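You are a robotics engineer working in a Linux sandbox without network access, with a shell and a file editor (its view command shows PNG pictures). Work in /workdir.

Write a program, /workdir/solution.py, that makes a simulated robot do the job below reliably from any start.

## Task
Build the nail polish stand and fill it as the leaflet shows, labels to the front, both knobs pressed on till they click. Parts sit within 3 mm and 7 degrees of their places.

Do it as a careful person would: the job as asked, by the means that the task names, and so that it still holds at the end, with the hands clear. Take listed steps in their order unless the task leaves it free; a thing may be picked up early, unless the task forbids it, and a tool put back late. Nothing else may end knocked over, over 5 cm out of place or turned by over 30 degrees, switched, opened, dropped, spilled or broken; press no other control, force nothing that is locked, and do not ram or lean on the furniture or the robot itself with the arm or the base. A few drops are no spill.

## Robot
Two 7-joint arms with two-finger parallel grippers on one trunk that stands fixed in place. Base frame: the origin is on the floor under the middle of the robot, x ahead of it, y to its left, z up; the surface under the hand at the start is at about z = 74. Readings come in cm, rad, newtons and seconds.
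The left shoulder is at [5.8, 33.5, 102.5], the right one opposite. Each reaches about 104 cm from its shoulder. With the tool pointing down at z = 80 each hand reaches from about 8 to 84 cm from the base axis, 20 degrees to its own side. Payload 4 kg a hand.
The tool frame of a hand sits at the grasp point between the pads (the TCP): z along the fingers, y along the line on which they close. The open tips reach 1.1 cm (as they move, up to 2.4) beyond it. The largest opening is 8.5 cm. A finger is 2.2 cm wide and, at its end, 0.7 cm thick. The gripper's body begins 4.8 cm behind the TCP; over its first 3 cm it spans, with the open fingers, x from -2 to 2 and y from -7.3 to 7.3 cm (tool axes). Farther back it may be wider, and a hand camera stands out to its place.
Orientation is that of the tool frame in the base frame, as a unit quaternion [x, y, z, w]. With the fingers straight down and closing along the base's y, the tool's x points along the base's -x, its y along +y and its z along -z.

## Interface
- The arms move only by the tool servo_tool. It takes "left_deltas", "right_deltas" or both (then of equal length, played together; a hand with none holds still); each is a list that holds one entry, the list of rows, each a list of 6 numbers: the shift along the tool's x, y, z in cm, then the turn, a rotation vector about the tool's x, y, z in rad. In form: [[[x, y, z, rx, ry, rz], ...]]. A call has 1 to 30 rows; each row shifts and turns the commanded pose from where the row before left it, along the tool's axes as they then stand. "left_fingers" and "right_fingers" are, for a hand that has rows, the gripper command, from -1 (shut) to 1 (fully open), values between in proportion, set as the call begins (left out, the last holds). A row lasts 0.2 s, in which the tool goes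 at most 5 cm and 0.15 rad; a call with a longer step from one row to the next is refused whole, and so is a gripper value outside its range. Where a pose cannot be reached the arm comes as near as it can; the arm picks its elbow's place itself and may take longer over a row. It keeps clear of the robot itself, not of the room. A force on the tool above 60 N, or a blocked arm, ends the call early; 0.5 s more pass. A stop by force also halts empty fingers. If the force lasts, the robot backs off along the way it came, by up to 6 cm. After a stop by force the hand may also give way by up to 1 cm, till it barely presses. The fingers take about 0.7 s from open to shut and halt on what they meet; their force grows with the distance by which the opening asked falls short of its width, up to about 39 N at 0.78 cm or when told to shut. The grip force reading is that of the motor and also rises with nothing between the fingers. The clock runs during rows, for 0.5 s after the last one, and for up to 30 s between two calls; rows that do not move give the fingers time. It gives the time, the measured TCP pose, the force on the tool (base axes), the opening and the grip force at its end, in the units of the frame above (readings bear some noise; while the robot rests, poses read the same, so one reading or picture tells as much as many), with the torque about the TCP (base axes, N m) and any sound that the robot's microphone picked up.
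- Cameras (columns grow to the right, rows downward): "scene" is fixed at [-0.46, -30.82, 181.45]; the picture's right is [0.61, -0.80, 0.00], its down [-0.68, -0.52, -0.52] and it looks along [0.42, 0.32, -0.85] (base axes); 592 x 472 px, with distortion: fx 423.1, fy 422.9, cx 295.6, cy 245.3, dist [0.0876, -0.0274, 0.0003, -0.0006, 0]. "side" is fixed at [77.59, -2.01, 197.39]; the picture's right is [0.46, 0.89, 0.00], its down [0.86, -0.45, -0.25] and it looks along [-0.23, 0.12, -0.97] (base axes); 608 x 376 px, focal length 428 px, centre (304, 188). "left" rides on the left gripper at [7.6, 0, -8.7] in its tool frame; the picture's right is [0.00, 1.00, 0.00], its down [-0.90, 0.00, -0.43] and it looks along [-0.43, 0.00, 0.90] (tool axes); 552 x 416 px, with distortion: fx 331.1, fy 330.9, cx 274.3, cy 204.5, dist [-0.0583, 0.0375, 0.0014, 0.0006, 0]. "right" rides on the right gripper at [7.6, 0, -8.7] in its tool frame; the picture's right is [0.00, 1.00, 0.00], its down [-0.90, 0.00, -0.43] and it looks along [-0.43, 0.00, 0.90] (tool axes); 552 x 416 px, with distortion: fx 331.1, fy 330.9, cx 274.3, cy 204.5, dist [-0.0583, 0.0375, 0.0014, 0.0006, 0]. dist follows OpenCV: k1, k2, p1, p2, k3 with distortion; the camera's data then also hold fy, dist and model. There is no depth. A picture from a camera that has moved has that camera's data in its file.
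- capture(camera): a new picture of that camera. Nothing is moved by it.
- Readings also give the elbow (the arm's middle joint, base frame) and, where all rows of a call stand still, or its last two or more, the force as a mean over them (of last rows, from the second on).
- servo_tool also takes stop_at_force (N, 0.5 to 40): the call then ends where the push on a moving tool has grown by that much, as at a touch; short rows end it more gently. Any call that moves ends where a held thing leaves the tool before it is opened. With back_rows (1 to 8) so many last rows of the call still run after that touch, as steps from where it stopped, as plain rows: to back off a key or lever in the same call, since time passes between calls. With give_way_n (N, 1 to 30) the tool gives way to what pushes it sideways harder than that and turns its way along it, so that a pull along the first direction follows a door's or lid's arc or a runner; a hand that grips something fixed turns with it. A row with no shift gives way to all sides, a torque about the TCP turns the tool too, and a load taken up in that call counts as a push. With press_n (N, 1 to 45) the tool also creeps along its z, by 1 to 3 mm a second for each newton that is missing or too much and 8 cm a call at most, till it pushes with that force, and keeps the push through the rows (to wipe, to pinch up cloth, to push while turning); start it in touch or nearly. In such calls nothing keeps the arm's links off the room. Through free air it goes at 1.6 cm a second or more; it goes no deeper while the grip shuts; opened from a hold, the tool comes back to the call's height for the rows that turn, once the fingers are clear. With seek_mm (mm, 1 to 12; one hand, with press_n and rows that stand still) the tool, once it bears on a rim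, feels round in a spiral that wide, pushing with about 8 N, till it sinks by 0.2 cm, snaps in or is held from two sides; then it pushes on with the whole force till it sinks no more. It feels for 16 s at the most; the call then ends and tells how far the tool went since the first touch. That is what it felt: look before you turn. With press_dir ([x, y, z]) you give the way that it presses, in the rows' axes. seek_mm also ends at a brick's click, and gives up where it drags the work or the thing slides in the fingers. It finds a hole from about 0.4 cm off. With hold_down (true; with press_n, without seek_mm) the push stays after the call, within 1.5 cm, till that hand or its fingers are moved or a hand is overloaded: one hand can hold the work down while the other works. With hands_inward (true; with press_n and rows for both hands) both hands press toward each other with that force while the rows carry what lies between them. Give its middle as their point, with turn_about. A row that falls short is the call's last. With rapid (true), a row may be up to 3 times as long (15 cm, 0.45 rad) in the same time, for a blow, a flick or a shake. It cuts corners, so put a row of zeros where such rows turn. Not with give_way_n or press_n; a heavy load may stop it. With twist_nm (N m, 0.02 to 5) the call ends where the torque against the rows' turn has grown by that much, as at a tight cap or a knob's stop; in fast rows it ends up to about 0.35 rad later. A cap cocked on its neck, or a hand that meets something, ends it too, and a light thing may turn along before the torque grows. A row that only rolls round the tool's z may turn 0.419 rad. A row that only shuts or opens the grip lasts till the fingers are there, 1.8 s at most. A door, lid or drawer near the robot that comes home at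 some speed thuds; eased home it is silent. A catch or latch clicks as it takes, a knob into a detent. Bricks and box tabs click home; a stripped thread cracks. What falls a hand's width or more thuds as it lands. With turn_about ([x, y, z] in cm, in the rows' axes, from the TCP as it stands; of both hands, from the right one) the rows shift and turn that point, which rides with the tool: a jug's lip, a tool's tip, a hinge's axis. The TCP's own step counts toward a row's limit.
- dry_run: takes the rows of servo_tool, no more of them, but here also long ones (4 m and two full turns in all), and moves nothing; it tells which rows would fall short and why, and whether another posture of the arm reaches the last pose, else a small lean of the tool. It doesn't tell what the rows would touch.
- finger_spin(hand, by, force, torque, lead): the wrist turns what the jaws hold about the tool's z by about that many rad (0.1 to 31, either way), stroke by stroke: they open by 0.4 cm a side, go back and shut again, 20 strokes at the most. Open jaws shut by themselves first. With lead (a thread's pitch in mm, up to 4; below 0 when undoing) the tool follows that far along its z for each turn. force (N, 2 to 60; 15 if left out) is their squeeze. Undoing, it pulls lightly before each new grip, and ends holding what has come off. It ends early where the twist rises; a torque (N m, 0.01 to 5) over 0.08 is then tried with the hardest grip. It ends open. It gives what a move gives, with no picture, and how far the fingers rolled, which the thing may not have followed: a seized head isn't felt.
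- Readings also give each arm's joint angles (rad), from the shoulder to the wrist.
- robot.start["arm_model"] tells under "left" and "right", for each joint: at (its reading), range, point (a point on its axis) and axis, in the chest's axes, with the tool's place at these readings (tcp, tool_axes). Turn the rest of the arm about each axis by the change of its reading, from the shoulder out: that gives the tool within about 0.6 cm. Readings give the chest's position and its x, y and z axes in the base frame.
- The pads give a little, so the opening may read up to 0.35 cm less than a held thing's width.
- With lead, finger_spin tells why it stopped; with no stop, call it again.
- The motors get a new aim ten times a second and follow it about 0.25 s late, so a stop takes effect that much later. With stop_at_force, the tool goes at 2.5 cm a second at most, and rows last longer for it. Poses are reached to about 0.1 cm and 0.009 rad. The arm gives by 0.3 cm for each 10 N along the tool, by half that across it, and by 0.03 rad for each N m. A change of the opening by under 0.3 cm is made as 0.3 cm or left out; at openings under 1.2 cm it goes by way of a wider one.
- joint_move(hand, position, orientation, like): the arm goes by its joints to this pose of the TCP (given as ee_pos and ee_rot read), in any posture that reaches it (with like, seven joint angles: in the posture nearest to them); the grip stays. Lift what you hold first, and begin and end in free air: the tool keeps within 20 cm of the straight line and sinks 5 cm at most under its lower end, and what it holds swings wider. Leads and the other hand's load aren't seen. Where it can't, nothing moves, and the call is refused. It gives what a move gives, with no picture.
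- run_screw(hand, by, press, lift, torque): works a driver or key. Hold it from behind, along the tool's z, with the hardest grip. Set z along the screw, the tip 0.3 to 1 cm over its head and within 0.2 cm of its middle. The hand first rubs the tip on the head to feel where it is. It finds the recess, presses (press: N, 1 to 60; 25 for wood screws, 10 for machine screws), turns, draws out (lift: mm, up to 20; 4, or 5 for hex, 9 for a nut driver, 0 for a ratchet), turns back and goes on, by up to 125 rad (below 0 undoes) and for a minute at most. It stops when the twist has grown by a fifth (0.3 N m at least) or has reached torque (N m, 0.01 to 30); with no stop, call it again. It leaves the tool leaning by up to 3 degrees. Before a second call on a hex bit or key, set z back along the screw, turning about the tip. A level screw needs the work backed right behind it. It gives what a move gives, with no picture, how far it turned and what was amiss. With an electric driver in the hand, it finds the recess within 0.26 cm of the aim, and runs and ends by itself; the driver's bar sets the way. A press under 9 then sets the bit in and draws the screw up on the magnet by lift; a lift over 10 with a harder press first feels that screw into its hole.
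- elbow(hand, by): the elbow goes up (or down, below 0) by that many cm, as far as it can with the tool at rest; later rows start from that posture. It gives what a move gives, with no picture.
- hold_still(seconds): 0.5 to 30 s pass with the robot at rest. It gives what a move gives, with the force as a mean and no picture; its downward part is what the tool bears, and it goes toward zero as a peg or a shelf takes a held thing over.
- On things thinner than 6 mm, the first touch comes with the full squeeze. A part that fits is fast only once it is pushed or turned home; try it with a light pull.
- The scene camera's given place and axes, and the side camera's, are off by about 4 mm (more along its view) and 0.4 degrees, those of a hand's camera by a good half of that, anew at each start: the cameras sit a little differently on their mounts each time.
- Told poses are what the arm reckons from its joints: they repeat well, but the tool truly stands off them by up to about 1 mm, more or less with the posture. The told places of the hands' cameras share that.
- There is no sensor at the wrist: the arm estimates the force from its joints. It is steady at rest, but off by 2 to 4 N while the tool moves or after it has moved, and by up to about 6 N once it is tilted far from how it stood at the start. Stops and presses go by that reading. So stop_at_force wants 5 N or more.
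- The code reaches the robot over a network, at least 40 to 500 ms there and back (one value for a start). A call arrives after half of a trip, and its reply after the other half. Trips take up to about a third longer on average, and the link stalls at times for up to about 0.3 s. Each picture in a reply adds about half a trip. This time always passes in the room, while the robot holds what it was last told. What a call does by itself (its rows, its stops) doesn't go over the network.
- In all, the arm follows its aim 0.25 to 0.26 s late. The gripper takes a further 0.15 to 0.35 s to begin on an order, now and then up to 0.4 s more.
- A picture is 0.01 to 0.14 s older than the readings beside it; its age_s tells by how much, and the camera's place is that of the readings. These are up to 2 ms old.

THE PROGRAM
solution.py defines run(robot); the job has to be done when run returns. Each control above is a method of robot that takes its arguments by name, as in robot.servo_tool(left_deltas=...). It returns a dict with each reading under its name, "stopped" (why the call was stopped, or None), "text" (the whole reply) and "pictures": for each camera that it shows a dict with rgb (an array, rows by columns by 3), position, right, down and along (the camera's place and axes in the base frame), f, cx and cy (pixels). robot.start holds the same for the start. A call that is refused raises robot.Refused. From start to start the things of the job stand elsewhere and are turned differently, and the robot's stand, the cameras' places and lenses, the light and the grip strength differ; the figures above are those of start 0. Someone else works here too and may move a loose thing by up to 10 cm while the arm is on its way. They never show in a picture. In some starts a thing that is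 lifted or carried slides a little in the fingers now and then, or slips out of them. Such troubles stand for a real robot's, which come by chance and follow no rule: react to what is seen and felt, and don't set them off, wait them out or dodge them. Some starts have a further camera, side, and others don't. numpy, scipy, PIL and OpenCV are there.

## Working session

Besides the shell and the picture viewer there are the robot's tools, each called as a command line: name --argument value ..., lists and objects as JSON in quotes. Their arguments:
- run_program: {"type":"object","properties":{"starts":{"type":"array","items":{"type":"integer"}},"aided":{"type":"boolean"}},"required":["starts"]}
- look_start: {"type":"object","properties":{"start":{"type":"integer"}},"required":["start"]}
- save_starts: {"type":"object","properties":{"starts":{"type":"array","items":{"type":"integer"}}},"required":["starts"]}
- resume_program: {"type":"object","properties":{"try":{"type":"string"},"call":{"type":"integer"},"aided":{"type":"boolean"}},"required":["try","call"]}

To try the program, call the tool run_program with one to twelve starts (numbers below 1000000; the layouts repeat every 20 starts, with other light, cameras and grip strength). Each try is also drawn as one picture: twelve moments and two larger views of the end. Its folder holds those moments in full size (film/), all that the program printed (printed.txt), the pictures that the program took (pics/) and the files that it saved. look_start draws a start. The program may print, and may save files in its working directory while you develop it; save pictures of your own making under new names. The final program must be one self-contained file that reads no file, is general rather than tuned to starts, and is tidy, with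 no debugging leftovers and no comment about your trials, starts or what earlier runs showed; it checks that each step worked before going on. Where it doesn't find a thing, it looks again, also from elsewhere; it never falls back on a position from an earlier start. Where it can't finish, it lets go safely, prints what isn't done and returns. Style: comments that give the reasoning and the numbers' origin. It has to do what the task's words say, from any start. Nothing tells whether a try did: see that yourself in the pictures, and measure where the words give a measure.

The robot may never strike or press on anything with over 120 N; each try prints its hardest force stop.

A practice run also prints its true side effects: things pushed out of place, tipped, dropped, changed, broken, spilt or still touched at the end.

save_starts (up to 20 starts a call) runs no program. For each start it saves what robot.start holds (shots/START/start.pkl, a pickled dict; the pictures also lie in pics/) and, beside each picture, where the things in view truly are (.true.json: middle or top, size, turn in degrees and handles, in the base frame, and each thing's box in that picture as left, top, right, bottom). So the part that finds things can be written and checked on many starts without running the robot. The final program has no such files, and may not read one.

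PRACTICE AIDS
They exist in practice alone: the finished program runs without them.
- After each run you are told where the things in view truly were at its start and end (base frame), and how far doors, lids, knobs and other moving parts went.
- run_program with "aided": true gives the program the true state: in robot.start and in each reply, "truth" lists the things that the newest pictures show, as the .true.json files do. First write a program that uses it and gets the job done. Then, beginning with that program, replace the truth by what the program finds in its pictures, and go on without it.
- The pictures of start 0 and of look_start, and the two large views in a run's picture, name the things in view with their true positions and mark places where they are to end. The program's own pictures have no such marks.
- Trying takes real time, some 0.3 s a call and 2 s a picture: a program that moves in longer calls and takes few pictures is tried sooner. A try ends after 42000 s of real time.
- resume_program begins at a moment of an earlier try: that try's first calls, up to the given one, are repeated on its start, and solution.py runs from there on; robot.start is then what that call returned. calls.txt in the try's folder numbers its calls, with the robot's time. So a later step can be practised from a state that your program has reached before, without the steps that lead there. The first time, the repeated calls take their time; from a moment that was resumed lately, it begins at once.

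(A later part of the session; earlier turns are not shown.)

```bash
cd /workdir && cat src/10_geom.py src/20_vision.py src/25_search.py
```

```text
"""Builds the nail polish stand and fills it as the leaflet shows.

Lengths are in cm, angles in rad, poses are 4 x 4 matrices in the base frame.
"""
import collections
import functools
import itertools

import cv2
import numpy as np
from scipy import fft, linalg, ndimage
from scipy.optimize import linear_sum_assignment
from scipy.spatial import Delaunay
from scipy.spatial.transform import Rotation

DEG = np.pi / 180
X, Y, Z = np.eye(3)
TABLE = 74.0


# ---------------------------------------------------------------- poses

def shift(*by):
    pose = np.eye(4)
    pose[:3, 3] = np.ravel(by)
    return pose


def turn(vector):
    pose = np.eye(4)
    pose[:3, :3] = cv2.Rodrigues(np.asarray(vector, float))[0]
    return pose


def inv(pose):
    out = np.eye(4)
    out[:3, :3] = pose[:3, :3].T
    out[:3, 3] = -pose[:3, 3] @ pose[:3, :3]
    return out


def apply(pose, points):
    return np.asarray(points, float) @ pose[:3, :3].T + pose[:3, 3]


def pose_of(place, axes):
    return shift(place) @ linalg.block_diag(axes, 1)


def step_pose(step):
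    """The pose for a shift and a rotation vector, as in a servo row."""
    return shift(step[:3]) @ turn(step[3:])


def step_between(a, b):
    """The shift and rotation vector, in a's axes, that lead from a to b."""
    d = inv(a) @ b
    return np.r_[d[:3, 3], Rotation.from_matrix(d[:3, :3]).as_rotvec()]


def lever(arm):
    """Turns a small shift and turn of one point into that of a point that lies arm farther."""
    return np.block([[np.eye(3), np.cross(np.eye(3), arm).T], [np.zeros((3, 3)), np.eye(3)]])


def wrap(angle, period=2 * np.pi):
    return (angle + period / 2) % period - period / 2


def yaw_of(pose):
    return np.arctan2(pose[1, 0], pose[0, 0])


def norm(vectors):
    return np.linalg.norm(vectors, axis=-1)


def unit(vectors):
    return vectors / (norm(vectors)[..., None] + 1e-12)


def grid(*axes):
    return np.stack(np.meshgrid(*axes, indexing="ij"), -1).reshape(-1, len(axes))


def span(half, step):
    """Values from about -half to half, zero among them."""
    n = int(round(half / step))
    return np.arange(-n, n + 1) * step


# ---------------------------------------------------------------- shapes

def box(x, y, z):
    """A box as [low corner, high corner]; a single number is a half width."""
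    return np.array([(-a, a) if np.isscalar(a) else sorted(a) for a in (x, y, z)], float).T


def around(middle, width):
    return middle - width / 2, middle + width / 2


def lathe(profile, x=0.0, y=0.0):
    """The corner points of a convex body turned from (radius, height) pairs."""
    a = np.arange(32) * np.pi / 16
    return np.vstack([np.c_[x + r * np.cos(a), y + r * np.sin(a), np.full(32, z)]
                      for r, z in profile])


def ring(radius, z, slope, x=0.0):
    """A level circle as pieces (middle, run, normal); slope is that of the surface that bears it."""
    out = lathe([(1, 0)])[::2]
    return np.c_[radius * out + (x, 0, z), radius * np.cross(Z, out) * np.pi / 8,
                 out * np.sin(slope * DEG) + Z * np.cos(slope * DEG)]


def skin(boxes, gap=0.8):
    """Points on the boxes' faces, at most gap apart."""
    points = []
    for low, high in boxes:
        p = grid(*[np.linspace(a, b, int(np.ceil((b - a) / gap)) + 1) for a, b in zip(low, high)])
        points.append(p[((p == low) | (p == high)).any(1)])
    return np.vstack(points)


def within(points, boxes, margin):
    """Which points lie in one of the boxes, these being widened by the margin."""
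    return ((points > boxes[:, 0, None] - margin) & (points < boxes[:, 1, None] + margin)).all(-1).any(0)


class Shape:
    """A rigid part: blocks less cuts, with convex round bodies and marks on its surface."""

    EDGE_GAP = 0.25

    def __init__(self, name, blocks=(), cuts=(), rounds=(), marks=()):
        self.name, self.rounds, self.marks = name, rounds, np.reshape(marks, (-1, 9))
        self.boxes, edges = [], [np.empty((0, 6))]
        if blocks:
            planes = [np.unique(np.array([*blocks, *cuts])[:, :, k].round(4)) for k in range(3)]
            middles = grid(*[(p[1:] + p[:-1]) / 2 for p in planes])
            solid = np.zeros(len(middles), bool)
            for group, filled in (blocks, True), (cuts, False):
                for low, high in group:
                    solid[((middles > low) & (middles < high)).all(1)] = filled
            solid = solid.reshape([len(p) - 1 for p in planes])
            edges += self._edges(solid, planes)
            self.boxes = self._merge(solid, planes)
        self.edges = np.vstack(edges)
        self.flat_boxes = np.reshape(self.boxes, (-1, 2, 3))
        self.boxes = np.array(self.boxes + [[r.min(0), r.max(0)] for r in rounds])
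        self.skin = skin(self.boxes)
        self.low, self.high = self.skin.min(0), self.skin.max(0)
        self.middle = (self.low + self.high) / 2
        self.radius = norm(self.high - self.middle)
        self.levers = np.sqrt(self.radius ** 2 - (self.high - self.middle) ** 2)    # from each axis to the corners

    def turned(self, vector):
        return shift(self.middle) @ turn(vector) @ shift(-self.middle)

    def _edges(self, solid, planes):
        """Short pieces (middle, run) of the outer edges: where one of four cells is solid."""
        pieces = []
        for k in range(3):
            i, j = [a for a in range(3) if a != k]
            s = np.pad(solid.transpose(i, j, k), 1).astype(int)
            outer = (s[1:, 1:] + s[:-1, 1:] + s[1:, :-1] + s[:-1, :-1] == 1).astype(int)
            change = np.diff(outer, axis=2)
            for (a, b, first), (_, _, last) in zip(np.argwhere(change > 0), np.argwhere(change < 0)):
                # Corners are rounded off by blur, so the last millimetre is left out.
                low, high = planes[k][first] + 0.1, planes[k][last] - 0.1
                n = max(1, int(round((high - low) / self.EDGE_GAP)))
                piece = np.zeros((n, 6))
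                piece[:, i], piece[:, j], piece[:, 3 + k] = planes[i][a], planes[j][b], (high - low) / n
                piece[:, k] = low + (np.arange(n) + 0.5) * (high - low) / n
                pieces.append(piece)
        return pieces

    @staticmethod
    def _merge(solid, planes):
        """A few large boxes that cover the solid cells."""
        boxes, left = [], solid.copy()
        while left.any():
            low = np.argwhere(left)[0]
            high = low + 1
            for k in range(3):
                while high[k] < solid.shape[k]:
                    wider = high + np.eye(3, dtype=int)[k]
                    if not solid[tuple(map(slice, low, wider))].all():
                        break
                    high = wider
            left[tuple(map(slice, low, high))] = False
            boxes.append([[planes[k][end[k]] for k in range(3)] for end in (low, high)])
        return boxes


# The kit, measured in close pictures of the hand cameras. In every part's frame x runs
# across the stand, y toward its back and z up from the part's underside. Boards are 0.9
# thick, and every slot and hole is 0.06 wider than what goes into it.
BOARD = 0.9
PLAY = 0.06
SIDE_X = 9.5                    # the sides' middle planes
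HALF_LENGTH = 11.3              # of tiers, rail and header
PITCH = 4.6                     # of the wells and of the steps
STEP_Y = (-6.2, -1.6, 3.0)      # the steps' middles, front to back
STEP_Z = (3.3, 6.3, 9.3)
PEG_HEIGHT = 1.7                # each step has a peg for its tier
TONGUE = 1.1                    # under a side, for the base's slot
RAIL_Y, NOTCH_FLOOR, NOTCH_LIP = 6.35, 11.15, 13.3
DOWEL_Y, POST_TOP, DOWEL_TOP = 7.865, 17.15, 21.45
WELL, WELL_FLOOR = 2.76, 0.5
ENDS = (-SIDE_X, SIDE_X)


def well_places(count):
    return (np.arange(count) - (count - 1) / 2) * PITCH


def tier_shape(name, wells):
    return Shape(name, [box(HALF_LENGTH, 2.2, (0, 1.4))],
                 [box(around(x, BOARD + PLAY), 0.9 + PLAY / 2, (0, 1.4)) for x in ENDS]
                 + [box(around(x, WELL), WELL / 2, (WELL_FLOOR, 1.4)) for x in well_places(wells)])


def side_shape():
    t = BOARD / 2
    blocks = [box(t, 5.0, (0, TONGUE)), box(t, (5.3, 8.9), (TONGUE, NOTCH_LIP)),
              box(t, (RAIL_Y, 8.9), (TONGUE, POST_TOP))]
    for y, z in zip(STEP_Y, STEP_Z):
        blocks += [box(t, around(y, PITCH), (TONGUE, z)), box(t, around(y, 1.8), (z, z + PEG_HEIGHT))]
    notch = box(t, around(RAIL_Y, BOARD + PLAY), (NOTCH_FLOOR, POST_TOP))
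    dowel = lathe([(0.35, POST_TOP), (0.35, DOWEL_TOP - 0.1), (0.29, DOWEL_TOP)], 0, DOWEL_Y)
    return Shape("side", blocks, [notch], [dowel])


def bottle_shape():
    corner = lathe([(0.3 * np.cos(a), 0.3 * np.sin(a)) for a in span(90, 30) * DEG])[::2]
    body = np.vstack([corner + c for c in grid((-0.99, 0.99), (-0.99, 0.99), (0.3, 3.3))])
    cap = lathe([(0.76, 4.12), (0.66, 7.44), (0.5, 7.6)])
    label = ([(x, -1.3, z, 0.2, 0, 0, *-Y) for x, z in grid(span(0.8, 0.2), (1.26, 2.92))]
             + [(x, -1.3, z, 0, 0, 0.2, *-Y) for x, z in grid((-0.92, 0.92), 2.09 + span(0.6, 0.2))])
    return Shape("bottle", rounds=[body, cap], marks=label)


BASE = Shape("base", [box(11.8, 9.5, (0, 1.2))],
             [box(around(x, BOARD + PLAY), 5.0 + PLAY / 2, (0, 1.2)) for x in ENDS])
SIDE = side_shape()
TIER3 = tier_shape("three-well tier", 3)
TIER4 = tier_shape("four-well tier", 4)
PLANK = tier_shape("tier", 0)       # what both kinds have in common
RAIL = Shape("back rail", [box(HALF_LENGTH, BOARD / 2, (0, 5.0))],
             [box(around(x, BOARD + PLAY), BOARD / 2, (0, 2.5)) for x in ENDS])
HEADER = Shape("header", [box(HALF_LENGTH, 0.8, (0, 3.4))],
               marks=[ring(0.38, z, slope, x) for x in ENDS for z, slope in ((0, 180), (3.4, 0))])
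KNOB = Shape("knob", rounds=[lathe([(0.66, 0), (1.085, 0.52), (1.085, 1.43), (0.8, 1.94), (0.0, 2.14)])],
             marks=[ring(0.8, 1.94, 30), ring(1.085, 1.43, 80), ring(0.66, 0, 180), ring(0.38, 0, 180)])
BOTTLE = bottle_shape()
RACK = Shape("rack", [box(7.4, 6.5, (0, 1.75))])


def tip_reach(opening):
    """How far the tips lie beyond the TCP: they swing on 5.7 cm links, 1.1 when open."""
    return np.sqrt(5.7 ** 2 - (opening / 2 - 0.55) ** 2) - 3.28


def finger_boxes(opening):
    """Tip, pad, knuckle and the slanting links of both fingers, in the tool frame."""
    y, tip = opening / 2, tip_reach(opening)
    elbow = 6.4 + 0.22 * y
    one = [box(1.1, (y, y + 0.7), (tip - 0.7, tip)),
           box(1.1, (y, y + 1.3), (tip - 3.7, tip - 0.7)),
           box(1.9, (y, y + 1.6), (tip - 4.1, tip - 3.5))]
    for i in range(4):
        one.append(box(2.0, (y * (1 - i / 4), y + 3.0 + (elbow - y - 3.0) * (i + 1) / 4),
                       (tip - 5.1 - i, tip - 4.1 - i)))
    return np.concatenate([one, np.sort(np.array(one) * (1, -1, 1), axis=1)])


# The rest of the hand, as the other hand's camera shows it: body, flange and wrist, the
# hand camera with its stalk, a box opposite to it, and the wrist's own camera housing.
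PALM = np.array([box(2.0, 7.3, (-10.0, -4.8)), box(3.8, 3.8, (-24.0, -10.0)),
                 box((6.3, 10.2), 1.6, (-11.4, -8.0)), box((3.8, 7.5), 0.6, (-12.6, -10.0)),
                 box((-5.8, -2.8), 2.0, (-11.9, -7.9)), box((3.8, 8.4), 4.7, (-17.2, -13.5))])


class Thing:
    """A part in the room. Its pose is relative to its parent: the base, a hand or nothing."""

    def __init__(self, shape, pose, colour=None):
        self.shape, self.pose, self.colour = shape, pose, colour
        self.parent = None
        self.marked = shape is not BOTTLE       # whether its marks are known to be where its shape has them
        self.labels = np.zeros(4)               # of a bottle: the evidence for a label on each face

    def __str__(self):
        return f"{self.colour} {self.shape.name}" if self.colour else self.shape.name

    def world(self, view=None):
        """The pose in the base frame; of a held thing, as of the view's picture."""
        return self.pose if self.parent is None else self.parent.world(view) @ self.pose

    def points(self):
        return apply(self.world(), self.shape.skin)

    def middle(self):
        return apply(self.world(), self.shape.middle)


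# ---------------------------------------------------------------- pictures

# A hand camera's right, down and along as columns, in the tool's axes.
CAMERA_AXES = turn(-np.arcsin(0.4303) * Y) @ turn(90 * DEG * Z)


class Correction:
    """A small unknown pose: how a camera sits on its mount, or a tool off its told pose."""

    def __init__(self):
        self.pose = np.eye(4)


class Camera(Correction):
    """A hand camera: its seat on the mount, and the colour in which it shows the grey table."""

    grey = None

    def balance(self, colours):
        """Takes the grey from colours on the table. The cast stays, the exposure follows the scene."""
        hues = unit(colours)
        if self.grey is None:
            self.grey = colours[np.argmax((norm(hues[:, None] - hues[::8]) < 0.015).sum(1))]
        bare = colours[norm(hues - unit(self.grey)) < 0.03]
        if len(bare) > 150:
            self.grey = np.percentile(bare, 55, axis=0)
        return (100 / self.grey).astype(np.float32)


def sample(image, pixels):
    """The image's values at pixels of any shape, interpolated."""
    flat = np.zeros((-(-pixels[..., 0].size // 512) * 512 + 512, 2), np.float32)
    flat[:pixels[..., 0].size] = pixels.reshape(-1, 2)
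    values = cv2.remap(image, flat.reshape(-1, 512, 2), None, cv2.INTER_LINEAR,
                       borderMode=cv2.BORDER_REPLICATE)
    values = values.reshape(len(flat), -1)[:pixels[..., 0].size]
    return values.reshape(pixels.shape[:-1] + image.shape[2:])


def rays_hit(points, eye, boxes, grow):
    """Which of the lines from the points to the eye pass through a box."""
    slope = 1 / (eye - points + 1e-9)
    near, far = 0.0, 1.0
    for k in range(3):
        a = (boxes[:, 0, k, None] - grow - points[:, k]) * slope[:, k]
        b = (boxes[:, 1, k, None] + grow - points[:, k]) * slope[:, k]
        near, far = np.maximum(near, np.minimum(a, b)), np.minimum(far, np.maximum(a, b))
    return (near < far).any(0)


# Red, green and blue in percent of the table's grey: of the parts' tops and of the bottles' bodies.
COLOURS = {"white": (190, 185, 177), "rose": (184, 120, 138), "wood": (152, 119, 78),
           "red": (110, 30, 32), "orange": (155, 75, 24), "yellow": (143, 116, 33), "green": (48, 95, 57),
           "blue": (45, 66, 111), "purple": (73, 48, 97), "pink": (141, 84, 98), "brown": (72, 47, 35),
           "grey": (91, 91, 91), "black": (34, 34, 34)}

# The colour by which a shape is sought; a bottle is sought by its cap.
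PAINT = {BASE: "rose", HEADER: "rose", SIDE: "white", RAIL: "white", BOTTLE: "white",
         TIER3: "wood", TIER4: "wood", PLANK: "wood", RACK: "wood", KNOB: "gold"}


def polish_gap(rgb, colour):
    """How far colours lie from that of a polish; a face may be twice as bright in light as in shade."""
    ratios = np.log((rgb + 5) / np.add(COLOURS[colour], 5))
< truncated lines 373-456 >
... self.hand)] + [(t.world(self), t.shape.boxes) for t in things]:
            for corners in boxes:
                pixels = self.project(apply(pose, grid(*corners.T + (-0.1, 0.1))))
                cv2.fillConvexPoly(layers, cv2.convexHull(pixels.round().astype(np.int32)), (0, 0))
        return layers

    def outline(self, thing, scene=()):
        """The thing's visible edges as short pieces in its own frame: middles, runs, and which are marks."""
        shape, pose = thing.shape, thing.world(self)
        eye = apply(inv(pose), self.camera()[:3, 3])
        pieces = shape.edges
        # Round bodies go from far to near, each covering the outlines behind it.
        for body in sorted(shape.rounds, key=lambda b: -norm(b.mean(0) - eye)):
            pixels = self.project(apply(pose, body)).astype(np.float32)
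            hull = cv2.convexHull(pixels, returnPoints=False)[:, 0]
            if len(hull) < 3:
                continue
            sides = unit(np.roll(pixels[hull], -1, 0) - pixels[hull])
            offset = self.project(apply(pose, pieces[:, :3]))[:, None] - pixels[hull]
            outside = (offset[..., 0] * sides[:, 1] - offset[..., 1] * sides[:, 0]).max(1) > 2
            loop = body[np.r_[hull, hull[0]]]
            along = np.r_[0, np.cumsum(norm(np.diff(loop, axis=0)))]
            marks = np.linspace(0, along[-1], int(along[-1] / 0.2) + 2)
            loop = np.stack([np.interp(marks, along, loop[:, k]) for k in range(3)], 1)
            pieces = np.vstack([pieces[outside], np.c_[(loop[1:] + loop[:-1]) / 2, np.diff(loop, axis=0)]])
        marks = shape.marks[thing.marked & ((unit(eye - shape.marks[:, :3]) * shape.marks[:, 6:]).sum(1) > 0.15)]
        pieces = np.c_[np.vstack([pieces, marks[:, :6]]), np.repeat((0, 1), (len(pieces), len(marks)))]
        pieces = pieces[self.inside(self.project(apply(pose, pieces[:, :3])))]
        if len(shape.flat_boxes):
            start = pieces[:, :3] + 0.03 * unit(eye - pieces[:, :3])
            pieces = pieces[~rays_hit(start, eye, shape.flat_boxes, 1e-5)]
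        pieces = pieces[~self.hidden(apply(pose, pieces[:, :3]), [t for t in scene if t is not thing])]
        return pieces[:, :3], pieces[:, 3:6], pieces[:, 6] > 0


# ---------------------------------------------------------------- fitting shapes to edges

FAINTEST_EDGE = 2.3     # percent of the table's grey a pixel; the cameras' grain stays below this
FOUND = 0.6             # share of an outline on edges; a wrong place gets up to a half by chance


class Match:
    """For each visible piece of a thing's outline, the picture's edges next to it."""

    def __init__(self, view, thing, scene, reach):
        self.view, self.thing = view, thing
        self.points, runs, is_mark = view.outline(thing, scene)
        pose = thing.world(view)
        self.pixels = view.project(apply(pose, self.points))
        run = view.project(apply(pose, self.points + 0.1 * runs)) - self.pixels
        along = unit(run)
        self.normal = along[:, ::-1] * (1, -1)
        # Pieces count by their length in the picture, up to the 5 px over which errors go together.
        self.weight = np.minimum(10 * norm(run) / 5, 1.0)
        # An edge with a parallel one within the blur, or in the shade on the table, reads off.
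        apart = self.pixels[None].astype(np.float32) - self.pixels[:, None].astype(np.float32)
        i, j = np.nonzero((np.abs(apart) < 5).all(-1))
        off_line = norm(np.cross(self.points[j] - self.points[i], unit(runs[i]))) > 0.25
        twin = (off_line & ~is_mark[j] & (np.abs((apart[i, j] * self.normal[i]).sum(1)) < 3.0)
                & (np.abs((along[i] * along[j]).sum(1)) > 0.9))
        self.weight[np.unique(i[twin])] *= 0.3
        depth = norm(apply(pose, self.points) - view.camera()[:3, 3])
        self.weight[np.unique(i[twin & (is_mark[i] | (depth[i] > depth[j] + 0.2))])] = 0
        self.weight[apply(pose, self.points)[:, 2] < TABLE + 0.3] *= 0.1

        offsets = span(reach + 1.5, 0.5)
        line = self.pixels[:, None] + offsets[:, None] * self.normal[:, None]
        colours = sample(view.rgb, np.array([line + k * along[:, None] for k in (-1.2, 0, 1.2)])).mean(0)
        slope = norm(colours[:, 2:] - colours[:, :-2]) / np.sqrt(3)
        before, here, after = slope[:, :-2], slope[:, 1:-1], slope[:, 2:]
        peak = (here >= before) & (here > after) & (here > FAINTEST_EDGE)
        bend = np.minimum(before - 2 * here + after, -1e-6)
        self.edges = offsets[2:-2] + 0.25 * (before - after) / bend * peak
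        self.strength = here * peak

    def misses(self, tolerance):
        """Each piece's distance from its likeliest edge (px), and the trust in that edge."""
        pixels = self.view.project(apply(self.thing.world(self.view), self.points))
        miss = self.edges - ((pixels - self.pixels) * self.normal).sum(1)[:, None]
        near = 1 / (1 + (miss / tolerance) ** 2)
        best = np.arange(len(miss)), np.argmax(np.sqrt(self.strength) * near, axis=1)
        strength = self.strength[best]
        return miss[best], near[best] ** 2 * strength / (strength + 6)

    def found(self):
        """How much of the outline lies on edges."""
        miss, trust = self.misses(1.0)
        return self.weight[(np.abs(miss) < 1.0) & (trust > 0)].sum()


def spread_about(frame, spread):
    """A spread of shifts and turns along a frame's axes, for the thing in which that frame lies."""
    return lever(-frame[:3, 3]) @ np.kron(np.eye(2), frame[:3, :3]) * spread


def fit(views, things, freedom, scene=(), reaches=(6, 3, 2), unseen=0.0):
    """Moves the poses named in freedom till the things' outlines lie on the pictures' edges.

    freedom gives, for things and Corrections, the spread of their present pose as three
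    shifts and three turns. Returns the share of the outlines that was found; for things that
    are hardly in sight it tends to unseen.
    """
    column = {node: 6 * i for i, node in enumerate(freedom)}
    first = [node.pose for node in freedom]
    spreads = [np.diag(s) if np.ndim(s) == 1 else s for s in freedom.values()]
    prior = linalg.block_diag(*[np.linalg.inv(s @ s.T + 1e-10 * np.eye(6)) for s in spreads])
    for reach in reaches:
        matches = [Match(v, t, scene, reach) for v in views for t in things]
        matches = [m for m in matches if len(m.points)]
        for tolerance in np.array([0.7, 0.5, 0.35, 0.3]) * reach if freedom else ():
            system = prior.copy()
            pull = -prior @ np.concatenate([step_between(a, n.pose) for a, n in zip(first, freedom)])
            for m in matches:
                view, thing = m.view, m.thing
                miss, trust = m.misses(tolerance)
                points = apply(thing.world(view), m.points)
                moved = view.project(points + 0.01 * np.r_[np.zeros((1, 3)), np.eye(3)][:, None])
                gain = ((moved[1:] - moved[0]) * m.normal).sum(-1).T / 0.01
                chain = [(thing, thing.world(view), 1), (view.mount, view.camera(), -1),
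                         (view.sway, view.camera(), -1)]
                if thing.parent in column:
                    chain.append((thing.parent, thing.parent.world(view), 1))
                slopes = np.zeros((len(points), len(prior)))
                for node, pose, sign in chain:
                    if node in column:
                        swing = np.cross(points - pose[:3, 3], gain)
                        slopes[:, column[node]:column[node] + 6] = sign * np.c_[gain @ pose[:3, :3],
                                                                                swing @ pose[:3, :3]]
                weight = m.weight * trust / max(0.3, tolerance / 2) ** 2
                system += slopes.T @ (slopes * weight[:, None])
                pull += slopes.T @ (miss * weight)
            step = np.linalg.solve(system, pull)
            for node, at in column.items():
                node.pose = node.pose @ step_pose(step[at:at + 6])
    little = things[0].shape.radius / 2
    return (sum(m.found() for m in matches) + unseen * little) / (sum(m.weight.sum() for m in matches) + little)


def best_fit(views, thing, guesses, spread, scene, riders=(), rate=float):
    """Fits a thing, with what rides on it, from each guess and keeps the best; returns its rated share."""
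    trials = []
    for guess in guesses:
        thing.pose = guess
        trials.append((rate(fit(views, [thing, *riders], {thing: spread}, scene, (9, 5, 3, 2))), thing.pose))
    share, thing.pose = max(trials, key=lambda t: t[0])
    return share


# ---------------------------------------------------------------- searching the table

MAP_CORNER, MAP_CELL, MAP_CELLS = np.array([14.0, -76.8]), 0.3, (256, 512)


def level_maps(views, colour, levels, known):
    """For each cell of each level, the share of the pictures that show the colour there."""
    cells = grid(*[c + MAP_CELL * np.arange(n) for c, n in zip(MAP_CORNER, MAP_CELLS)], [0])
    votes = np.zeros((len(levels), len(cells), 2), np.float32)
    for view in views:
        mask = view.mask(colour, known)
        for i, z in enumerate(levels):
            pixels = view.project(cells + z * Z)
            votes[i] += sample(mask, pixels) * view.inside(pixels)[:, None]
    return (votes[..., 0] / (votes[..., 1] + 0.3)).reshape(-1, *MAP_CELLS)


def resting(shape, level=TABLE, tipped=(0, 0, 0)):
    """The shape's pose with its middle over the origin, turned by tipped and lying on the level."""
    pose = turn(tipped) @ shift(-shape.middle)
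    return shift(0, 0, level - apply(pose, shape.skin)[:, 2].min()) @ pose


def stencil(shape, pose):
    """Points on the shape's top near its rim, with weights above 0, and round it, below 0."""
    axis = span(15, MAP_CELL)
    cells = grid(axis, axis)
    tops = np.zeros(len(cells))
    for corners in shape.boxes[1:] if shape is BOTTLE else shape.boxes:
        low, high = np.sort(apply(pose, corners), axis=0)
        inside = ((cells >= low[:2]) & (cells <= high[:2])).all(1)
        # A round body is widest below its top.
        tops[inside] = np.maximum(tops[inside], high[2] - (0.8 if shape in (BOTTLE, KNOB) else 0))
    tops = tops.reshape(len(axis), -1).round(1)
    away, nearest = ndimage.distance_transform_edt(tops == 0, MAP_CELL, return_indices=True)
    on = (tops > 0) & (ndimage.distance_transform_edt(tops > 0, MAP_CELL) < 1.0)
    off = (away > 0.35) & (away < 1.0)
    weights = (on / on.sum() - off / off.sum()).ravel()
    return np.c_[cells, tops[tuple(nearest)].ravel()][weights != 0], weights[weights != 0]


def candidates(views, shape, pose, known, area):
    """The likeliest places and headings of a shape that rests as in pose, each with its score."""
    points, weights = stencil(shape, pose)
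    levels = np.unique(points[:, 2])
    spectra = fft.rfft2(level_maps(views, PAINT[shape], levels, known))
    best, best_yaw = np.zeros(MAP_CELLS), np.zeros(MAP_CELLS)
    for yaw in np.arange(0, 360, 3 if shape.radius > 5 else 10) * DEG:
        cells = np.round(apply(turn(yaw * Z), points)[:, :2] / MAP_CELL).astype(int)
        spectrum = 0
        for z, level in zip(levels, spectra):
            kernel, here = np.zeros(MAP_CELLS, np.float32), points[:, 2] == z
            np.add.at(kernel, tuple(-cells[here].T), weights[here])
            spectrum = spectrum + level * fft.rfft2(kernel)
        score = fft.irfft2(spectrum)
        best_yaw[score > best] = yaw
        best = np.maximum(best, score)
    peaks = np.argwhere((best == ndimage.maximum_filter(best, 11)) & (best > 0.25) & area)
    return [(best[i, j], shift(*MAP_CORNER + MAP_CELL * np.array([i, j]), 0) @ turn(best_yaw[i, j] * Z) @ pose)
            for i, j in sorted(peaks, key=lambda p: -best[tuple(p)])]


def on_a_level(thing, along=0.5, about=0.1):
    """The spread of the pose of a thing that can only slide and turn on what it lies on."""
    up = np.abs(thing.world()[2, :3])
    return np.r_[along * (1 - up) + 0.03, about * up + 0.003]


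def settle(views, thing, known):
    """Fits a thing that lies loose; returns the share of its outline that was found."""
    # A standing bottle's round cap says nothing about how its body is turned.
    spins = (0, 30, -30) if thing.shape is BOTTLE and thing.pose[2, 2] > 0.9 else (0,)
    return best_fit(views, thing, [thing.pose @ turn(a * DEG * Z) for a in spins], on_a_level(thing, about=0.3), known)


def overlap(a, b):
    """Whether two things would take up the same room."""
    for one, other in (a, b), (b, a):
        points = apply(inv(other.world()) @ one.world(), np.vstack([one.shape.skin, one.shape.boxes.mean(1)]))
        if within(points, other.shape.boxes, -0.3).any():
            return True
    return False


def nearest_views(views, thing):
    showing = [v for v in views if v.inside(v.project(thing.middle()))]
    return sorted(showing, key=lambda v: norm(v.told[:3, 3] - thing.middle()))[:6]


def sightings(views, ways, known, area, count):
    """The best finds, count at the most, among ways to rest, each given as (shape, pose)."""
    rated = []
    for shape, pose in ways:
        for score, guess in candidates(views, shape, pose, known, area)[:2 * count + 6]:
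            thing = Thing(shape, guess)
            near = nearest_views(views, thing)
            share = settle(near, thing, known)
            if share > FOUND and len(near) > 1:
                rated.append((share + score / 2, thing))
    found = []
    for _, thing in sorted(rated, key=lambda r: -r[0]):
        if len(found) < count and not any(overlap(thing, t) for t in [*known, *found]):
            found.append(thing)
    return found


def polish_colour(views, bottle, known):
    """The colour of a bottle's body, from points inside it that its cap doesn't cover."""
    points, colours = grid(span(0.7, 0.35), span(0.7, 0.35), (0.6, 1.0, 2.0, 2.6, 3.2)), []
    for view in views:
        eye = apply(inv(bottle.world(view)), view.camera()[:3, 3])
        free = points[~rays_hit(points, eye, BOTTLE.boxes[1:], 0.1)]
        colours.append(view.colours(apply(bottle.world(view), free), [t for t in known if t is not bottle]))
    # The darkest third is free of label and gloss, and a quarter darker than the polish as a whole.
    colours = np.vstack([*colours, COLOURS["white"]])
    return 1.3 * np.median(colours[np.argsort(colours.min(1))[:len(colours) // 3 + 1]], axis=0)


def cards_relief(views, known):
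    """The heights of the leaflet and the colour card: white tents that lean back by 30 degrees."""
    white = level_maps(views, "white", [TABLE + 0.5], known)[0] > 0.5
    white[:int((50 - MAP_CORNER[0]) / MAP_CELL)] = False    # they stand on the table's far half
    white = ndimage.binary_closing(ndimage.binary_opening(white, np.ones((3, 4))), np.ones((3, 41)))
    behind = np.maximum.accumulate(ndimage.binary_opening(white, np.ones((3, 10))), axis=0)
    return TABLE + np.minimum(np.cumsum(behind, axis=0) * MAP_CELL * np.tan(60 * DEG), 27)
```

```bash
cd /workdir && sed -n 60,155p src/20_vision.py
```

```text
def polish_gap(rgb, colour):
    """How far colours lie from that of a polish; a face may be twice as bright in light as in shade."""
    ratios = np.log((rgb + 5) / np.add(COLOURS[colour], 5))
    return norm(ratios - 0.72 * ratios.mean(-1, keepdims=True))


def has_colour(rgb, colour):
    if colour == "gold":    # it gleams, so only its hue counts: 0.42 to 0.55, against 0.27 for wood
        return (rgb[..., 1] - rgb[..., 2] > 0.38 * rgb[..., 0]) & (rgb[..., 0] > np.maximum(rgb[..., 1], 50) - 5)
    if colour not in PAINT.values():
        return polish_gap(rgb, colour) < 0.35
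    # Bright cameras clip at 165.
    shades = np.minimum(np.outer((0.76, 0.87, 0.98, 1.09, 1.2), COLOURS[colour]), 165)
    return norm(np.minimum(rgb, 165)[..., None, :] - shades.astype(np.float32)).min(-1) < 18


class View:
    """One picture, with its camera and the hands' poses at that moment."""

    def __init__(self, picture, name, mount, tools, openings):
        self.name, self.mount, self.sway = name, mount, Correction()
        self.tools, self.openings = dict(tools), openings
        self.rgb = cv2.GaussianBlur(np.asarray(picture["rgb"], np.float32), (0, 0), 0.6)
        self.size = np.array(self.rgb.shape[1::-1])
        self.focal = np.array([picture["f"], picture.get("fy", picture["f"])])
        # The told centre counts from the picture's corner, not from the first pixel's middle.
        self.centre = np.array([picture["cx"], picture["cy"]]) - 0.5
        self.dist = np.array(picture.get("dist", np.zeros(5)), float)
        axes = np.array([picture[k] for k in ("right", "down", "along")], float).T
        self.told = shift(picture["position"]) @ turn(Rotation.from_matrix(axes).as_rotvec())
        # The camera's axes are told with one digit more than the tool's.
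        self.tools[name] = self.told @ CAMERA_AXES.T
        self.tools[name][:3, 3] = tools[name][:3, 3]
        self.hand = np.concatenate([finger_boxes(openings[name]), [box(3.8, 3.8, (-8.5, -6.5))]])
        self.rgb *= mount.balance(self.colours(grid(np.arange(28, 68), np.arange(-55, 55), [TABLE])))
        self.masks = {}

    def camera(self):
        return self.told @ self.sway.pose @ self.mount.pose

    def project(self, points):
        q = apply(inv(self.camera()), points)
        depth = np.maximum(q[..., 2], 0.01)
        x, y = np.clip(q[..., 0] / depth, -1.6, 1.6), np.clip(q[..., 1] / depth, -1.6, 1.6)
        k1, k2, p1, p2, k3 = self.dist
        r = x * x + y * y
        radial = 1 + r * (k1 + r * (k2 + r * k3))
        return np.stack([x * radial + 2 * p1 * x * y + p2 * (r + 2 * x * x),
                         y * radial + 2 * p2 * x * y + p1 * (r + 2 * y * y)], -1) * self.focal + self.centre

    def on_level(self, pixels, z):
        """Where the pixels' rays meet the level z."""
        plain = (np.reshape(pixels, (-1, 1, 2)) - self.centre) / self.focal
        plain = cv2.undistortPoints(plain, np.eye(3), self.dist)[:, 0]
        camera = self.camera()
        rays = np.c_[plain, np.ones(len(plain))] @ camera[:3, :3].T
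        return camera[:3, 3] + rays * (z - camera[2, 3]) / np.minimum(rays[:, 2:], -1e-3)

    def inside(self, pixels, border=4):
        return ((pixels >= border) & (pixels < self.size - 1 - border)).all(-1)

    def hidden(self, points, things=()):
        """Which points lie behind the fingers or behind one of the things."""
        eye = self.camera()[:3, 3]
        screens = [(t.world(self), t.shape.boxes, 0.08) for t in things]
        screens.append((self.tools[self.name], self.hand, 0.2))
        out = np.zeros(len(points), bool)
        for pose, boxes, grow in screens:
            local, local_eye = apply(inv(pose), points), apply(inv(pose), eye)
            whole = np.array([[boxes[:, 0].min(0), boxes[:, 1].max(0)]])
            near = ~out & rays_hit(local, local_eye, whole, grow)
            if near.any():
                out[near] = rays_hit(local[near], local_eye, boxes, grow)
        return out

    def colours(self, points, things=()):
        """The colours of those points that are in sight."""
        pixels = self.project(points)
        return sample(self.rgb, pixels[self.inside(pixels) & ~self.hidden(points, things)])

    def mask(self, colour, known):
        """Two layers: where the picture has the colour, and where neither the hand nor a like thing is."""
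        if colour not in self.masks:
            self.masks[colour] = has_colour(self.rgb, colour)
        things = [t for t in known if PAINT[t.shape] == colour or t.shape is BOTTLE]
        layers = np.dstack([self.masks[colour], np.ones(self.rgb.shape[:2])]).astype(np.float32)
        for pose, boxes in [(self.tools[self.name], self.hand)] + [(t.world(self), t.shape.boxes) for t in things]:
            for corners in boxes:
                pixels = self.project(apply(pose, grid(*corners.T + (-0.1, 0.1))))
                cv2.fillConvexPoly(layers, cv2.convexHull(pixels.round().astype(np.int32)), (0, 0))
        return layers

    def outline(self, thing, scene=()):
        """The thing's visible edges as short pieces in its own frame: middles, runs, and which are marks."""
```

```bash
cd /workdir && cat src/30_arm.py src/35_fallen.py
```

```text
# ---------------------------------------------------------------- arms

STILL = [0.0] * 6
WIDE = 8.5
POSTURE = [-1.05, 0.4, -0.6, 1.37, 0.18, 1.7, 2.9]      # at rest: elbow up and a little out
FELL_SHORT = "the arm fell short"
SCATTER = np.diag([0.04] * 3 + [0.003] * 3) ** 2    # of where a tool comes to rest about its aim


class Trouble(Exception):
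    """A step did not work out; it may be tried again."""


def tool_pose(point, heading, lean=0.0):
    """Fingers down, the camera looking toward heading; with lean, the tips point that way too."""
    return shift(point) @ turn(heading * Z) @ turn((np.pi - lean) * Y)


@functools.cache
def hand_points(opening):
    return skin([*PALM, *finger_boxes(opening)])


class Relief:
    """The height of whatever stands on the table, widened by a margin, in cells of 1 mm."""

    def __init__(self, cards, things, margin):
        cards = ndimage.maximum_filter(cards.astype(np.float32), 2 * int(margin / MAP_CELL) + 3)
        self.heights = cv2.resize(cards, None, fx=3, fy=3, interpolation=cv2.INTER_NEAREST)
        solids = []
        for thing in things:
            pose = thing.world()
            wider = np.outer((-margin, margin), 1 - pose[2, :3] ** 2)
            solids += [apply(pose, grid(*(b + wider).T)) for b in thing.shape.boxes]
        for corners in sorted(solids, key=lambda c: c[:, 2].max()):
            cv2.fillConvexPoly(self.heights, cv2.convexHull(self.cells(corners)[:, ::-1]), corners[:, 2].max())

    def cells(self, points):
        cells = (points[:, :2] - MAP_CORNER) * 3 / MAP_CELL + 1.5
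        return np.clip(cells, 0, np.array(self.heights.shape) - 1).astype(np.int32)

    def at(self, points):
        return self.heights[tuple(self.cells(points).T)]

    def lack(self, points):
        """By how much the points would have to rise to clear everything."""
        return (self.at(points) - points[:, 2]).max()


def arch_over(heights):
    """The lowest curve without dips that stays above the heights."""
    n, out = len(heights), np.array(heights, float)
    for i in range(n - 1):
        out[i + 1] = out[i] + max((out[i + 1:] - out[i]) / np.arange(1, n - i))
    return out


class Arm:
    """One arm: the pose that it was last told, how far its wrist is wound, and its load."""

    def __init__(self, cell, name):
        self.cell, self.name = cell, name
        self.sign = 1 if name == "left" else -1
        self.shoulder = np.array([5.8, 33.5 * self.sign, 102.5])
        self.rest = tool_pose((32, 54 * self.sign, 108), 40 * DEG * self.sign, -15 * DEG)
        self.aim, self.heading, self.doubt = self.world(), 0.0, SCATTER
        self.load = None
        self.hold = None        # the load's pose in the hand when it last sat firmly

    def read(self, what):
        return self.cell.readings[f"{self.name}_{what}"]

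    def world(self, view=None):
        if view is not None:
            return view.tools[self.name]
        return shift(self.read("ee_pos")) @ turn(Rotation.from_quat(self.read("ee_rot")).as_rotvec())

    # A course is (x, y, z, heading, two tilts). Its heading counts whole turns, because the
    # last joint stops just short of a full one: at the heading that points from the shoulder.

    def course(self, pose, near):
        axis = np.cross(-Z, pose[:3, 2])
        tilt = unit(axis) * np.arctan2(norm(axis), -pose[2, 2])
        heading = near + wrap(yaw_of(turn(-tilt) @ pose) + np.pi - near)
        return np.r_[pose[:3, 3], heading, apply(turn(-heading * Z), tilt)[:2]]

    @staticmethod
    def pose(course):
        return shift(course[:3]) @ turn(course[3] * Z) @ turn(np.r_[course[4:], 0]) @ turn(np.pi * Y)

    def winding(self, course):
        x, y, _ = course[:3] - self.shoulder
        return self.sign * (course[3] - np.arctan2(y, x))

    def unwound(self, pose):
        """The pose's course within the wrist's range; the elbow can make up 25 degrees."""
        course = self.course(pose, self.heading)
        while self.winding(course) < -25 * DEG:
            course[3] += 2 * np.pi * self.sign
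        while self.winding(course) > 345 * DEG:
            course[3] -= 2 * np.pi * self.sign
        return course

    def strain(self, pose):
        """Below 1 where the arm reaches the pose; the lengths are those of the arm's model."""
        wrist = apply(pose, -30.95 * Z) - self.shoulder
        upper, lower, far = 42.08, 31.45, norm(wrist)
        if not 26 < far < 72.5 or pose[1, 3] * self.sign < -32:     # the other hand rests beyond that
            return 2.0
        along = (upper ** 2 - lower ** 2 + far ** 2) / (2 * far)
        elbow = wrist * along / far + unit(Z - wrist * wrist[2] / far ** 2) * np.sqrt(upper ** 2 - along ** 2)
        bend = np.arccos(np.clip(unit(wrist - elbow) @ pose[:3, 2], -1, 1))
        return max(far / 72.0, 1.26 - far / 100, bend / 1.97)

    def rows(self, courses, stride):
        """Servo rows through the courses, at most stride cm and 0.14 rad each."""
        marks = [self.course(self.aim, self.heading)]
        for course in courses:
            way = course - marks[-1]
            count = int(max(norm(way[:3]) / stride, (abs(way[3]) + norm(way[4:])) / 0.14) - 1e-6) + 1
            marks += list(np.linspace(marks[-1], course, count + 1)[1:])
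        poses = [self.pose(m) for m in marks]
        return [step_between(a, b).tolist() for a, b in zip(poses, poses[1:])], np.array(marks)

    def servo(self, rows, **options):
        return self.cell.call("servo_tool", **{f"{self.name}_deltas": [rows]}, **options)

    def follow(self, courses, stride=4.5, **options):
        """Goes through the courses. Returns why it stopped early, or None."""
        rows, marks = self.rows(courses, stride)
        for first in range(0, len(rows), 30):
            stopped = self.servo(rows[first:first + 30], **options)
            passed = marks[first:first + 31]
            now = passed[-1]
            if stopped:
                # The commanded pose stays on the rows' line, as far along as the tool got.
                line = np.linspace(passed[:-1], passed[1:], 100).reshape(-1, 6)
                off = line - self.course(self.world(), self.heading)
                off[:, 3:] = 10 * wrap(off[:, 3:])
                now = line[np.argmin(norm(off))]
            off = step_between(self.pose(now), self.world())
            if norm(off[:3]) > 0.5 or norm(off[3:]) > 0.03:
                # An arm that fell short or backed off goes on from where it stands.
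                now, stopped = self.course(self.world(), now[3]), stopped or FELL_SHORT
            way = now[:3] - passed[0, :3]
            self.doubt = lever(way) @ self.doubt @ lever(way).T + SCATTER * (norm(way) / 50 + bool(stopped))
            self.aim, self.heading = self.pose(now), now[3]
            self.check_load(stopped)
            if stopped:
                return stopped
        return None

    def check_load(self, stopped):
        if self.load and stopped:
            self.grip(0)        # gives the fingers time to shut if they are empty
        if self.load and self.read("grip_width") < 0.4:
            thing, self.load = self.load, None
            self.cell.things.remove(thing)
            raise Trouble(f"the {thing} slipped out of the fingers")

    def reckon(self):
        """Corrects the aim by the reading in free air. Rows are relative, so their errors add up."""
        here = self.world()
        off = np.r_[(here - self.aim)[:3, 3], Rotation.from_matrix(here[:3, :3] @ self.aim[:3, :3].T).as_rotvec()]
        gain = self.doubt @ np.linalg.inv(self.doubt + SCATTER)
        off, at = gain @ off, self.aim[:3, 3]
        self.aim = shift(at + off[:3]) @ turn(off[3:]) @ shift(-at) @ self.aim
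        self.doubt = self.doubt - gain @ self.doubt

    def move(self, *poses, **options):
        return self.follow([self.course(p, self.heading) for p in poses], **options)

    def grip(self, opening):
        self.servo([STILL], **{f"{self.name}_fingers": float(np.clip(2 * opening / WIDE - 1, -1, 1))})

    def press(self, force):
        """Pushes straight down, however the tool leans."""
        self.servo([STILL] * 8, press_n=force, press_dir=(-self.aim[2, :3]).tolist())
        self.aim, self.doubt = self.world(), 4 * SCATTER

    def points(self):
        """The hand and its load as points in the tool frame."""
        points = hand_points(self.read("grip_width"))
        return points if self.load is None else np.vstack([points, apply(self.load.pose, self.load.shape.skin)])

    def route(self, pose):
        """Courses that lead straight up, over everything on the way and straight down to the pose."""
        clearance = 2.5 if self.load else 1.2       # a load may slide down a centimetre
        start, end = self.course(self.aim, self.heading), self.unwound(pose)
        count = int(max(norm((end - start)[:2]) / 1.0, norm((end - start)[3:]) / 0.04) / 3) + 1
        line = np.linspace(start, end, 3 * count + 1)
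        relief, points = self.cell.relief(1.2), self.points()
        line[:, 2] = arch_over([c[2] + max(0, relief.lack(apply(self.pose(c), points)) + clearance) for c in line])
        # The arm cuts corners by its delay, so it waits at both.
        return [line[0], line[0], *line[::3], line[-1], line[-1], end]

    def rise(self, by, **options):
        return self.move(shift(by * Z) @ self.aim, **options)

    def unfold(self):
        """Goes up and by its joints to the resting place, in a known posture."""
        self.rise(max(0.0, self.rest[2, 3] + 6 * bool(self.load) - self.aim[2, 3]))
        self.cell.call("joint_move", hand=self.name, position=self.rest[:3, 3].tolist(), like=POSTURE,
                       orientation=Rotation.from_matrix(self.rest[:3, :3]).as_quat().tolist())
        self.aim, self.heading, self.doubt = self.world(), self.course(self.rest, 0.0)[3], SCATTER

    def travel(self, pose):
        for attempt in range(3):
            # Near the shoulder the upper arm may swing round its upright, toward the first joint's stop.
            if abs(self.read("joint angles")[0]) > 2.0 or attempt == 2:
                self.unfold()
            stopped = self.follow(self.route(pose), stride=3.0 if self.load else 4.5)
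            if stopped != FELL_SHORT:
                break
        if stopped:
            raise Trouble(stopped)
        self.reckon()


class Cell:
    """The robot with its cameras, and all that is known to stand on the table."""

    def __init__(self, robot):
        self.robot, self.readings = robot, robot.start
        self.left, self.right = self.arms = Arm(self, "left"), Arm(self, "right")
        self.mounts = {arm.name: Camera() for arm in self.arms}
        self.things = []
        self.cards = np.full(MAP_CELLS, TABLE)
        self.sounds = ""
        self.whim, self.rng = 0.0, np.random.default_rng(0)

    def other(self, arm):
        return self.right if arm is self.left else self.left

    def ranked(self, options):
        """Options (cost, ...) without their cost, the cheapest first. The whim keeps a retry from failing the same way."""
        return [o[1:] for o in sorted(options, key=lambda o: o[0] + self.whim * self.rng.normal())]

    def call(self, control, **arguments):
        self.readings = getattr(self.robot, control)(**arguments)
        self.sounds += self.readings.get("heard") or ""
        return self.readings["stopped"]

    def relief(self, margin, without=None):
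        return Relief(self.cards, [t for t in self.things if t.parent not in self.arms and t is not without], margin)

    def look(self, arm):
        picture = self.robot.capture(camera=arm.name)["pictures"][arm.name]
        return View(picture, arm.name, self.mounts[arm.name], {a.name: a.world() for a in self.arms},
                    {a.name: a.read("grip_width") for a in self.arms})




# ---------------------------------------------------------------- searching for what has fallen

VOXEL, ROOM_CORNER, ROOM_CELLS = 0.5, np.array([18, -66, TABLE]), (130, 264, 50)


def floor_map(view, relief):
    """The height at which each pixel's ray meets the relief."""
    columns, rows = [np.arange(1, n, 3) for n in view.size]
    pixels = grid(rows, columns)[:, ::-1]
    rays = np.linspace(view.on_level(pixels, TABLE), view.on_level(pixels, TABLE + 24), 48).reshape(-1, 3)
    heights = np.where(relief.at(rays) > rays[:, 2], rays[:, 2], TABLE).reshape(48, len(rows), -1).max(0)
    return cv2.resize(heights.astype(np.float32), view.size, interpolation=cv2.INTER_NEAREST)


def votes(views, colour, known, cards):
    """For each voxel, how well the pictures agree on a colour there that nothing known accounts for."""
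    voxels = ROOM_CORNER + VOXEL * grid(*map(np.arange, ROOM_CELLS))
    relief, tents = Relief(cards, known, 0.0), Relief(cards, [], 0.3)
    open_air = voxels[:, 2] > relief.at(voxels)
    points = voxels[open_air].astype(np.float32)
    yes, seen = np.zeros((2, len(points)))
    for view in views:
        mask = view.mask(colour, known) * (floor_map(view, tents) <= TABLE)[..., None]
        pixels = view.project(points)
        shown, free, floor = sample(np.dstack([mask, floor_map(view, relief)]), pixels).T * view.inside(pixels)
        yes += shown
        seen += np.where(points[:, 2] > floor, free, shown)
    volume = np.zeros(len(voxels))
    volume[open_air] = yes / (seen + 1.5)
    return volume.reshape(ROOM_CELLS)


def probes(shape, colour):
    """By colour, points from a part's middle with weights: above 0 inside it, below 0 round a board's rim."""
    if shape is BOTTLE:
        return {"white": grid([0], [0], np.linspace(0.6, 3.5, 8), [1 / 16]),
                colour: grid((-0.9, 0.9), (-0.9, 0.9), (-3.4, -0.6), [1 / 16])}
    if shape is KNOB:
        return {"gold": grid(*[(-0.35, 0.35)] * 3, [1 / 8])}
    half = shape.high - shape.middle
    points = grid(*[span(h + 1.5, 0.5) if h > half.min() else [0] for h in half])
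    inside = within(points + shape.middle, shape.flat_boxes, 1e-6)
    apart, rng = norm(points[inside, None] - points[~inside]), np.random.default_rng(0)
    on, off = points[inside][np.abs(apart.min(1) - 1.0) < 0.45], points[~inside][np.abs(apart.min(0) - 1.3) < 0.45]
    return {PAINT[shape]: np.c_[np.vstack([rng.choice(on, 50), rng.choice(off, 50)]), np.repeat((1, -0.7), 50) / 50]}


def swarm(shape, points, volumes):
    """Random poses climb toward those that put the points on their colours. Returns (score, pose), best first."""
    rng, count = np.random.default_rng(0), 4000
    colour = PAINT[shape]
    odds = volumes[colour].ravel() ** 10 + 1e-20
    seeds = np.c_[np.unravel_index(rng.choice(len(odds), count, p=odds / odds.sum()), ROOM_CELLS)]
    turns = (Rotation.from_rotvec(np.outer(rng.uniform(0, 2 * np.pi, count), Z))
             * Rotation.from_rotvec(rng.normal(0, 0.2, (count, 3))) * Rotation.create_group("O")[rng.integers(24, size=count)])
    places = ROOM_CORNER + VOXEL * seeds - turns.apply(rng.choice(points[colour][:8, :3], count))
    turns, scores = turns.as_matrix(), np.full(count, -1.0)
    for step in np.geomspace(0.25 * shape.radius, 0.2, 200):
        shifts, swings = step * rng.random((2, len(places), 1)) ** 2 * rng.normal(size=(2, len(places), 3))
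        new_places, new_turns = places + shifts, turns @ Rotation.from_rotvec(swings / shape.levers).as_matrix()
        new = 0
        for colour, local in points.items():
            cells = (local[:, :3] @ new_turns.transpose(0, 2, 1) + new_places[:, None] - ROOM_CORNER) / VOXEL
            new = new + local[:, 3] @ ndimage.map_coordinates(volumes[colour], cells.T, order=1)
        better = new > scores
        places[better], turns[better], scores[better] = new_places[better], new_turns[better], new[better]
        keep = np.argsort(-scores)[:int(0.985 * len(scores))]
        places, turns, scores = places[keep], turns[keep], scores[keep]
    return [(s, pose_of(p, t) @ shift(-shape.middle)) for s, p, t in zip(scores, places, turns)]


def look_alikes(shape):
    """Turns of a part that its colours can't tell apart."""
    if shape is KNOB:
        return [shape.turned(apply(turn(a * Z), tilt * X)) for tilt in np.linspace(0, np.pi, 7)
                for a in np.linspace(0, 2 * np.pi, int(10 * np.sin(tilt)) + 1, endpoint=False)]
    if shape is BOTTLE:     # a body as grey as the table may be at either end of the cap
        return [flip @ turn(a * DEG * Z) for flip in (np.eye(4), shift(11.7 * Z) @ turn(np.pi * X)) for a in (0, 30, 60)]
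    return [np.eye(4), shape.turned(np.pi * X)]


def anyhow(shape, along=0.5):
    """The spread of the pose of a thing that may lie in any way."""
    return spread_about(shift(shape.middle), along / np.r_[1, 1, 1, shape.levers])


def edge_evidence(views, thing, known):
    """How much more of the thing's outline lies on edges than would by chance."""
    matches = [Match(view, thing, known, 2) for view in views]
    return sum(m.found() - FOUND * m.weight.sum() for m in matches if len(m.points))


def hole_evidence(views, knob, known):
    """Above 0 where the pictures show a dark hole in the knob's underside, below 0 where they show none."""
    pose, evidence = knob.world(), 0.0
    for view in views:
        facing = unit(pose[:3, 3] - view.camera()[:3, 3]) @ pose[:3, 2]
        reds = view.colours(apply(pose, lathe([(0.18, 0), (0.52, 0)])[::4]), known)[:, 0] + 1
        if facing > 0.3 and len(reds) == 16:
            evidence += facing * (np.log(np.median(reds[8:]) / reds[:8].mean()) - 0.2)
    return evidence


def lettering(views, header):
    """Light and dark along the header's faces, which bear the same word, as a unit vector."""
    points = grid(span(7.5, 0.15), [HEADER.low[1]], np.arange(0.6, 2.9, 0.2))
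    total = np.zeros(len(points))
    for view, spin in itertools.product(views, (0, np.pi)):
        face = apply(header.world() @ turn(spin * Z), points)
        sight, pixels = view.camera()[:3, 3] - face, view.project(face)
        sharpness = np.maximum(sight @ header.world()[:3, 1] * -np.cos(spin), 0) / norm(sight) ** 2
        weights = sharpness ** 2 * view.inside(pixels) * ~view.hidden(face) + 1e-12
        greens = np.log(sample(view.rgb, pixels)[:, 1] + 10)
        total += weights * (greens - np.average(greens, weights=weights))
    return unit(total)
```

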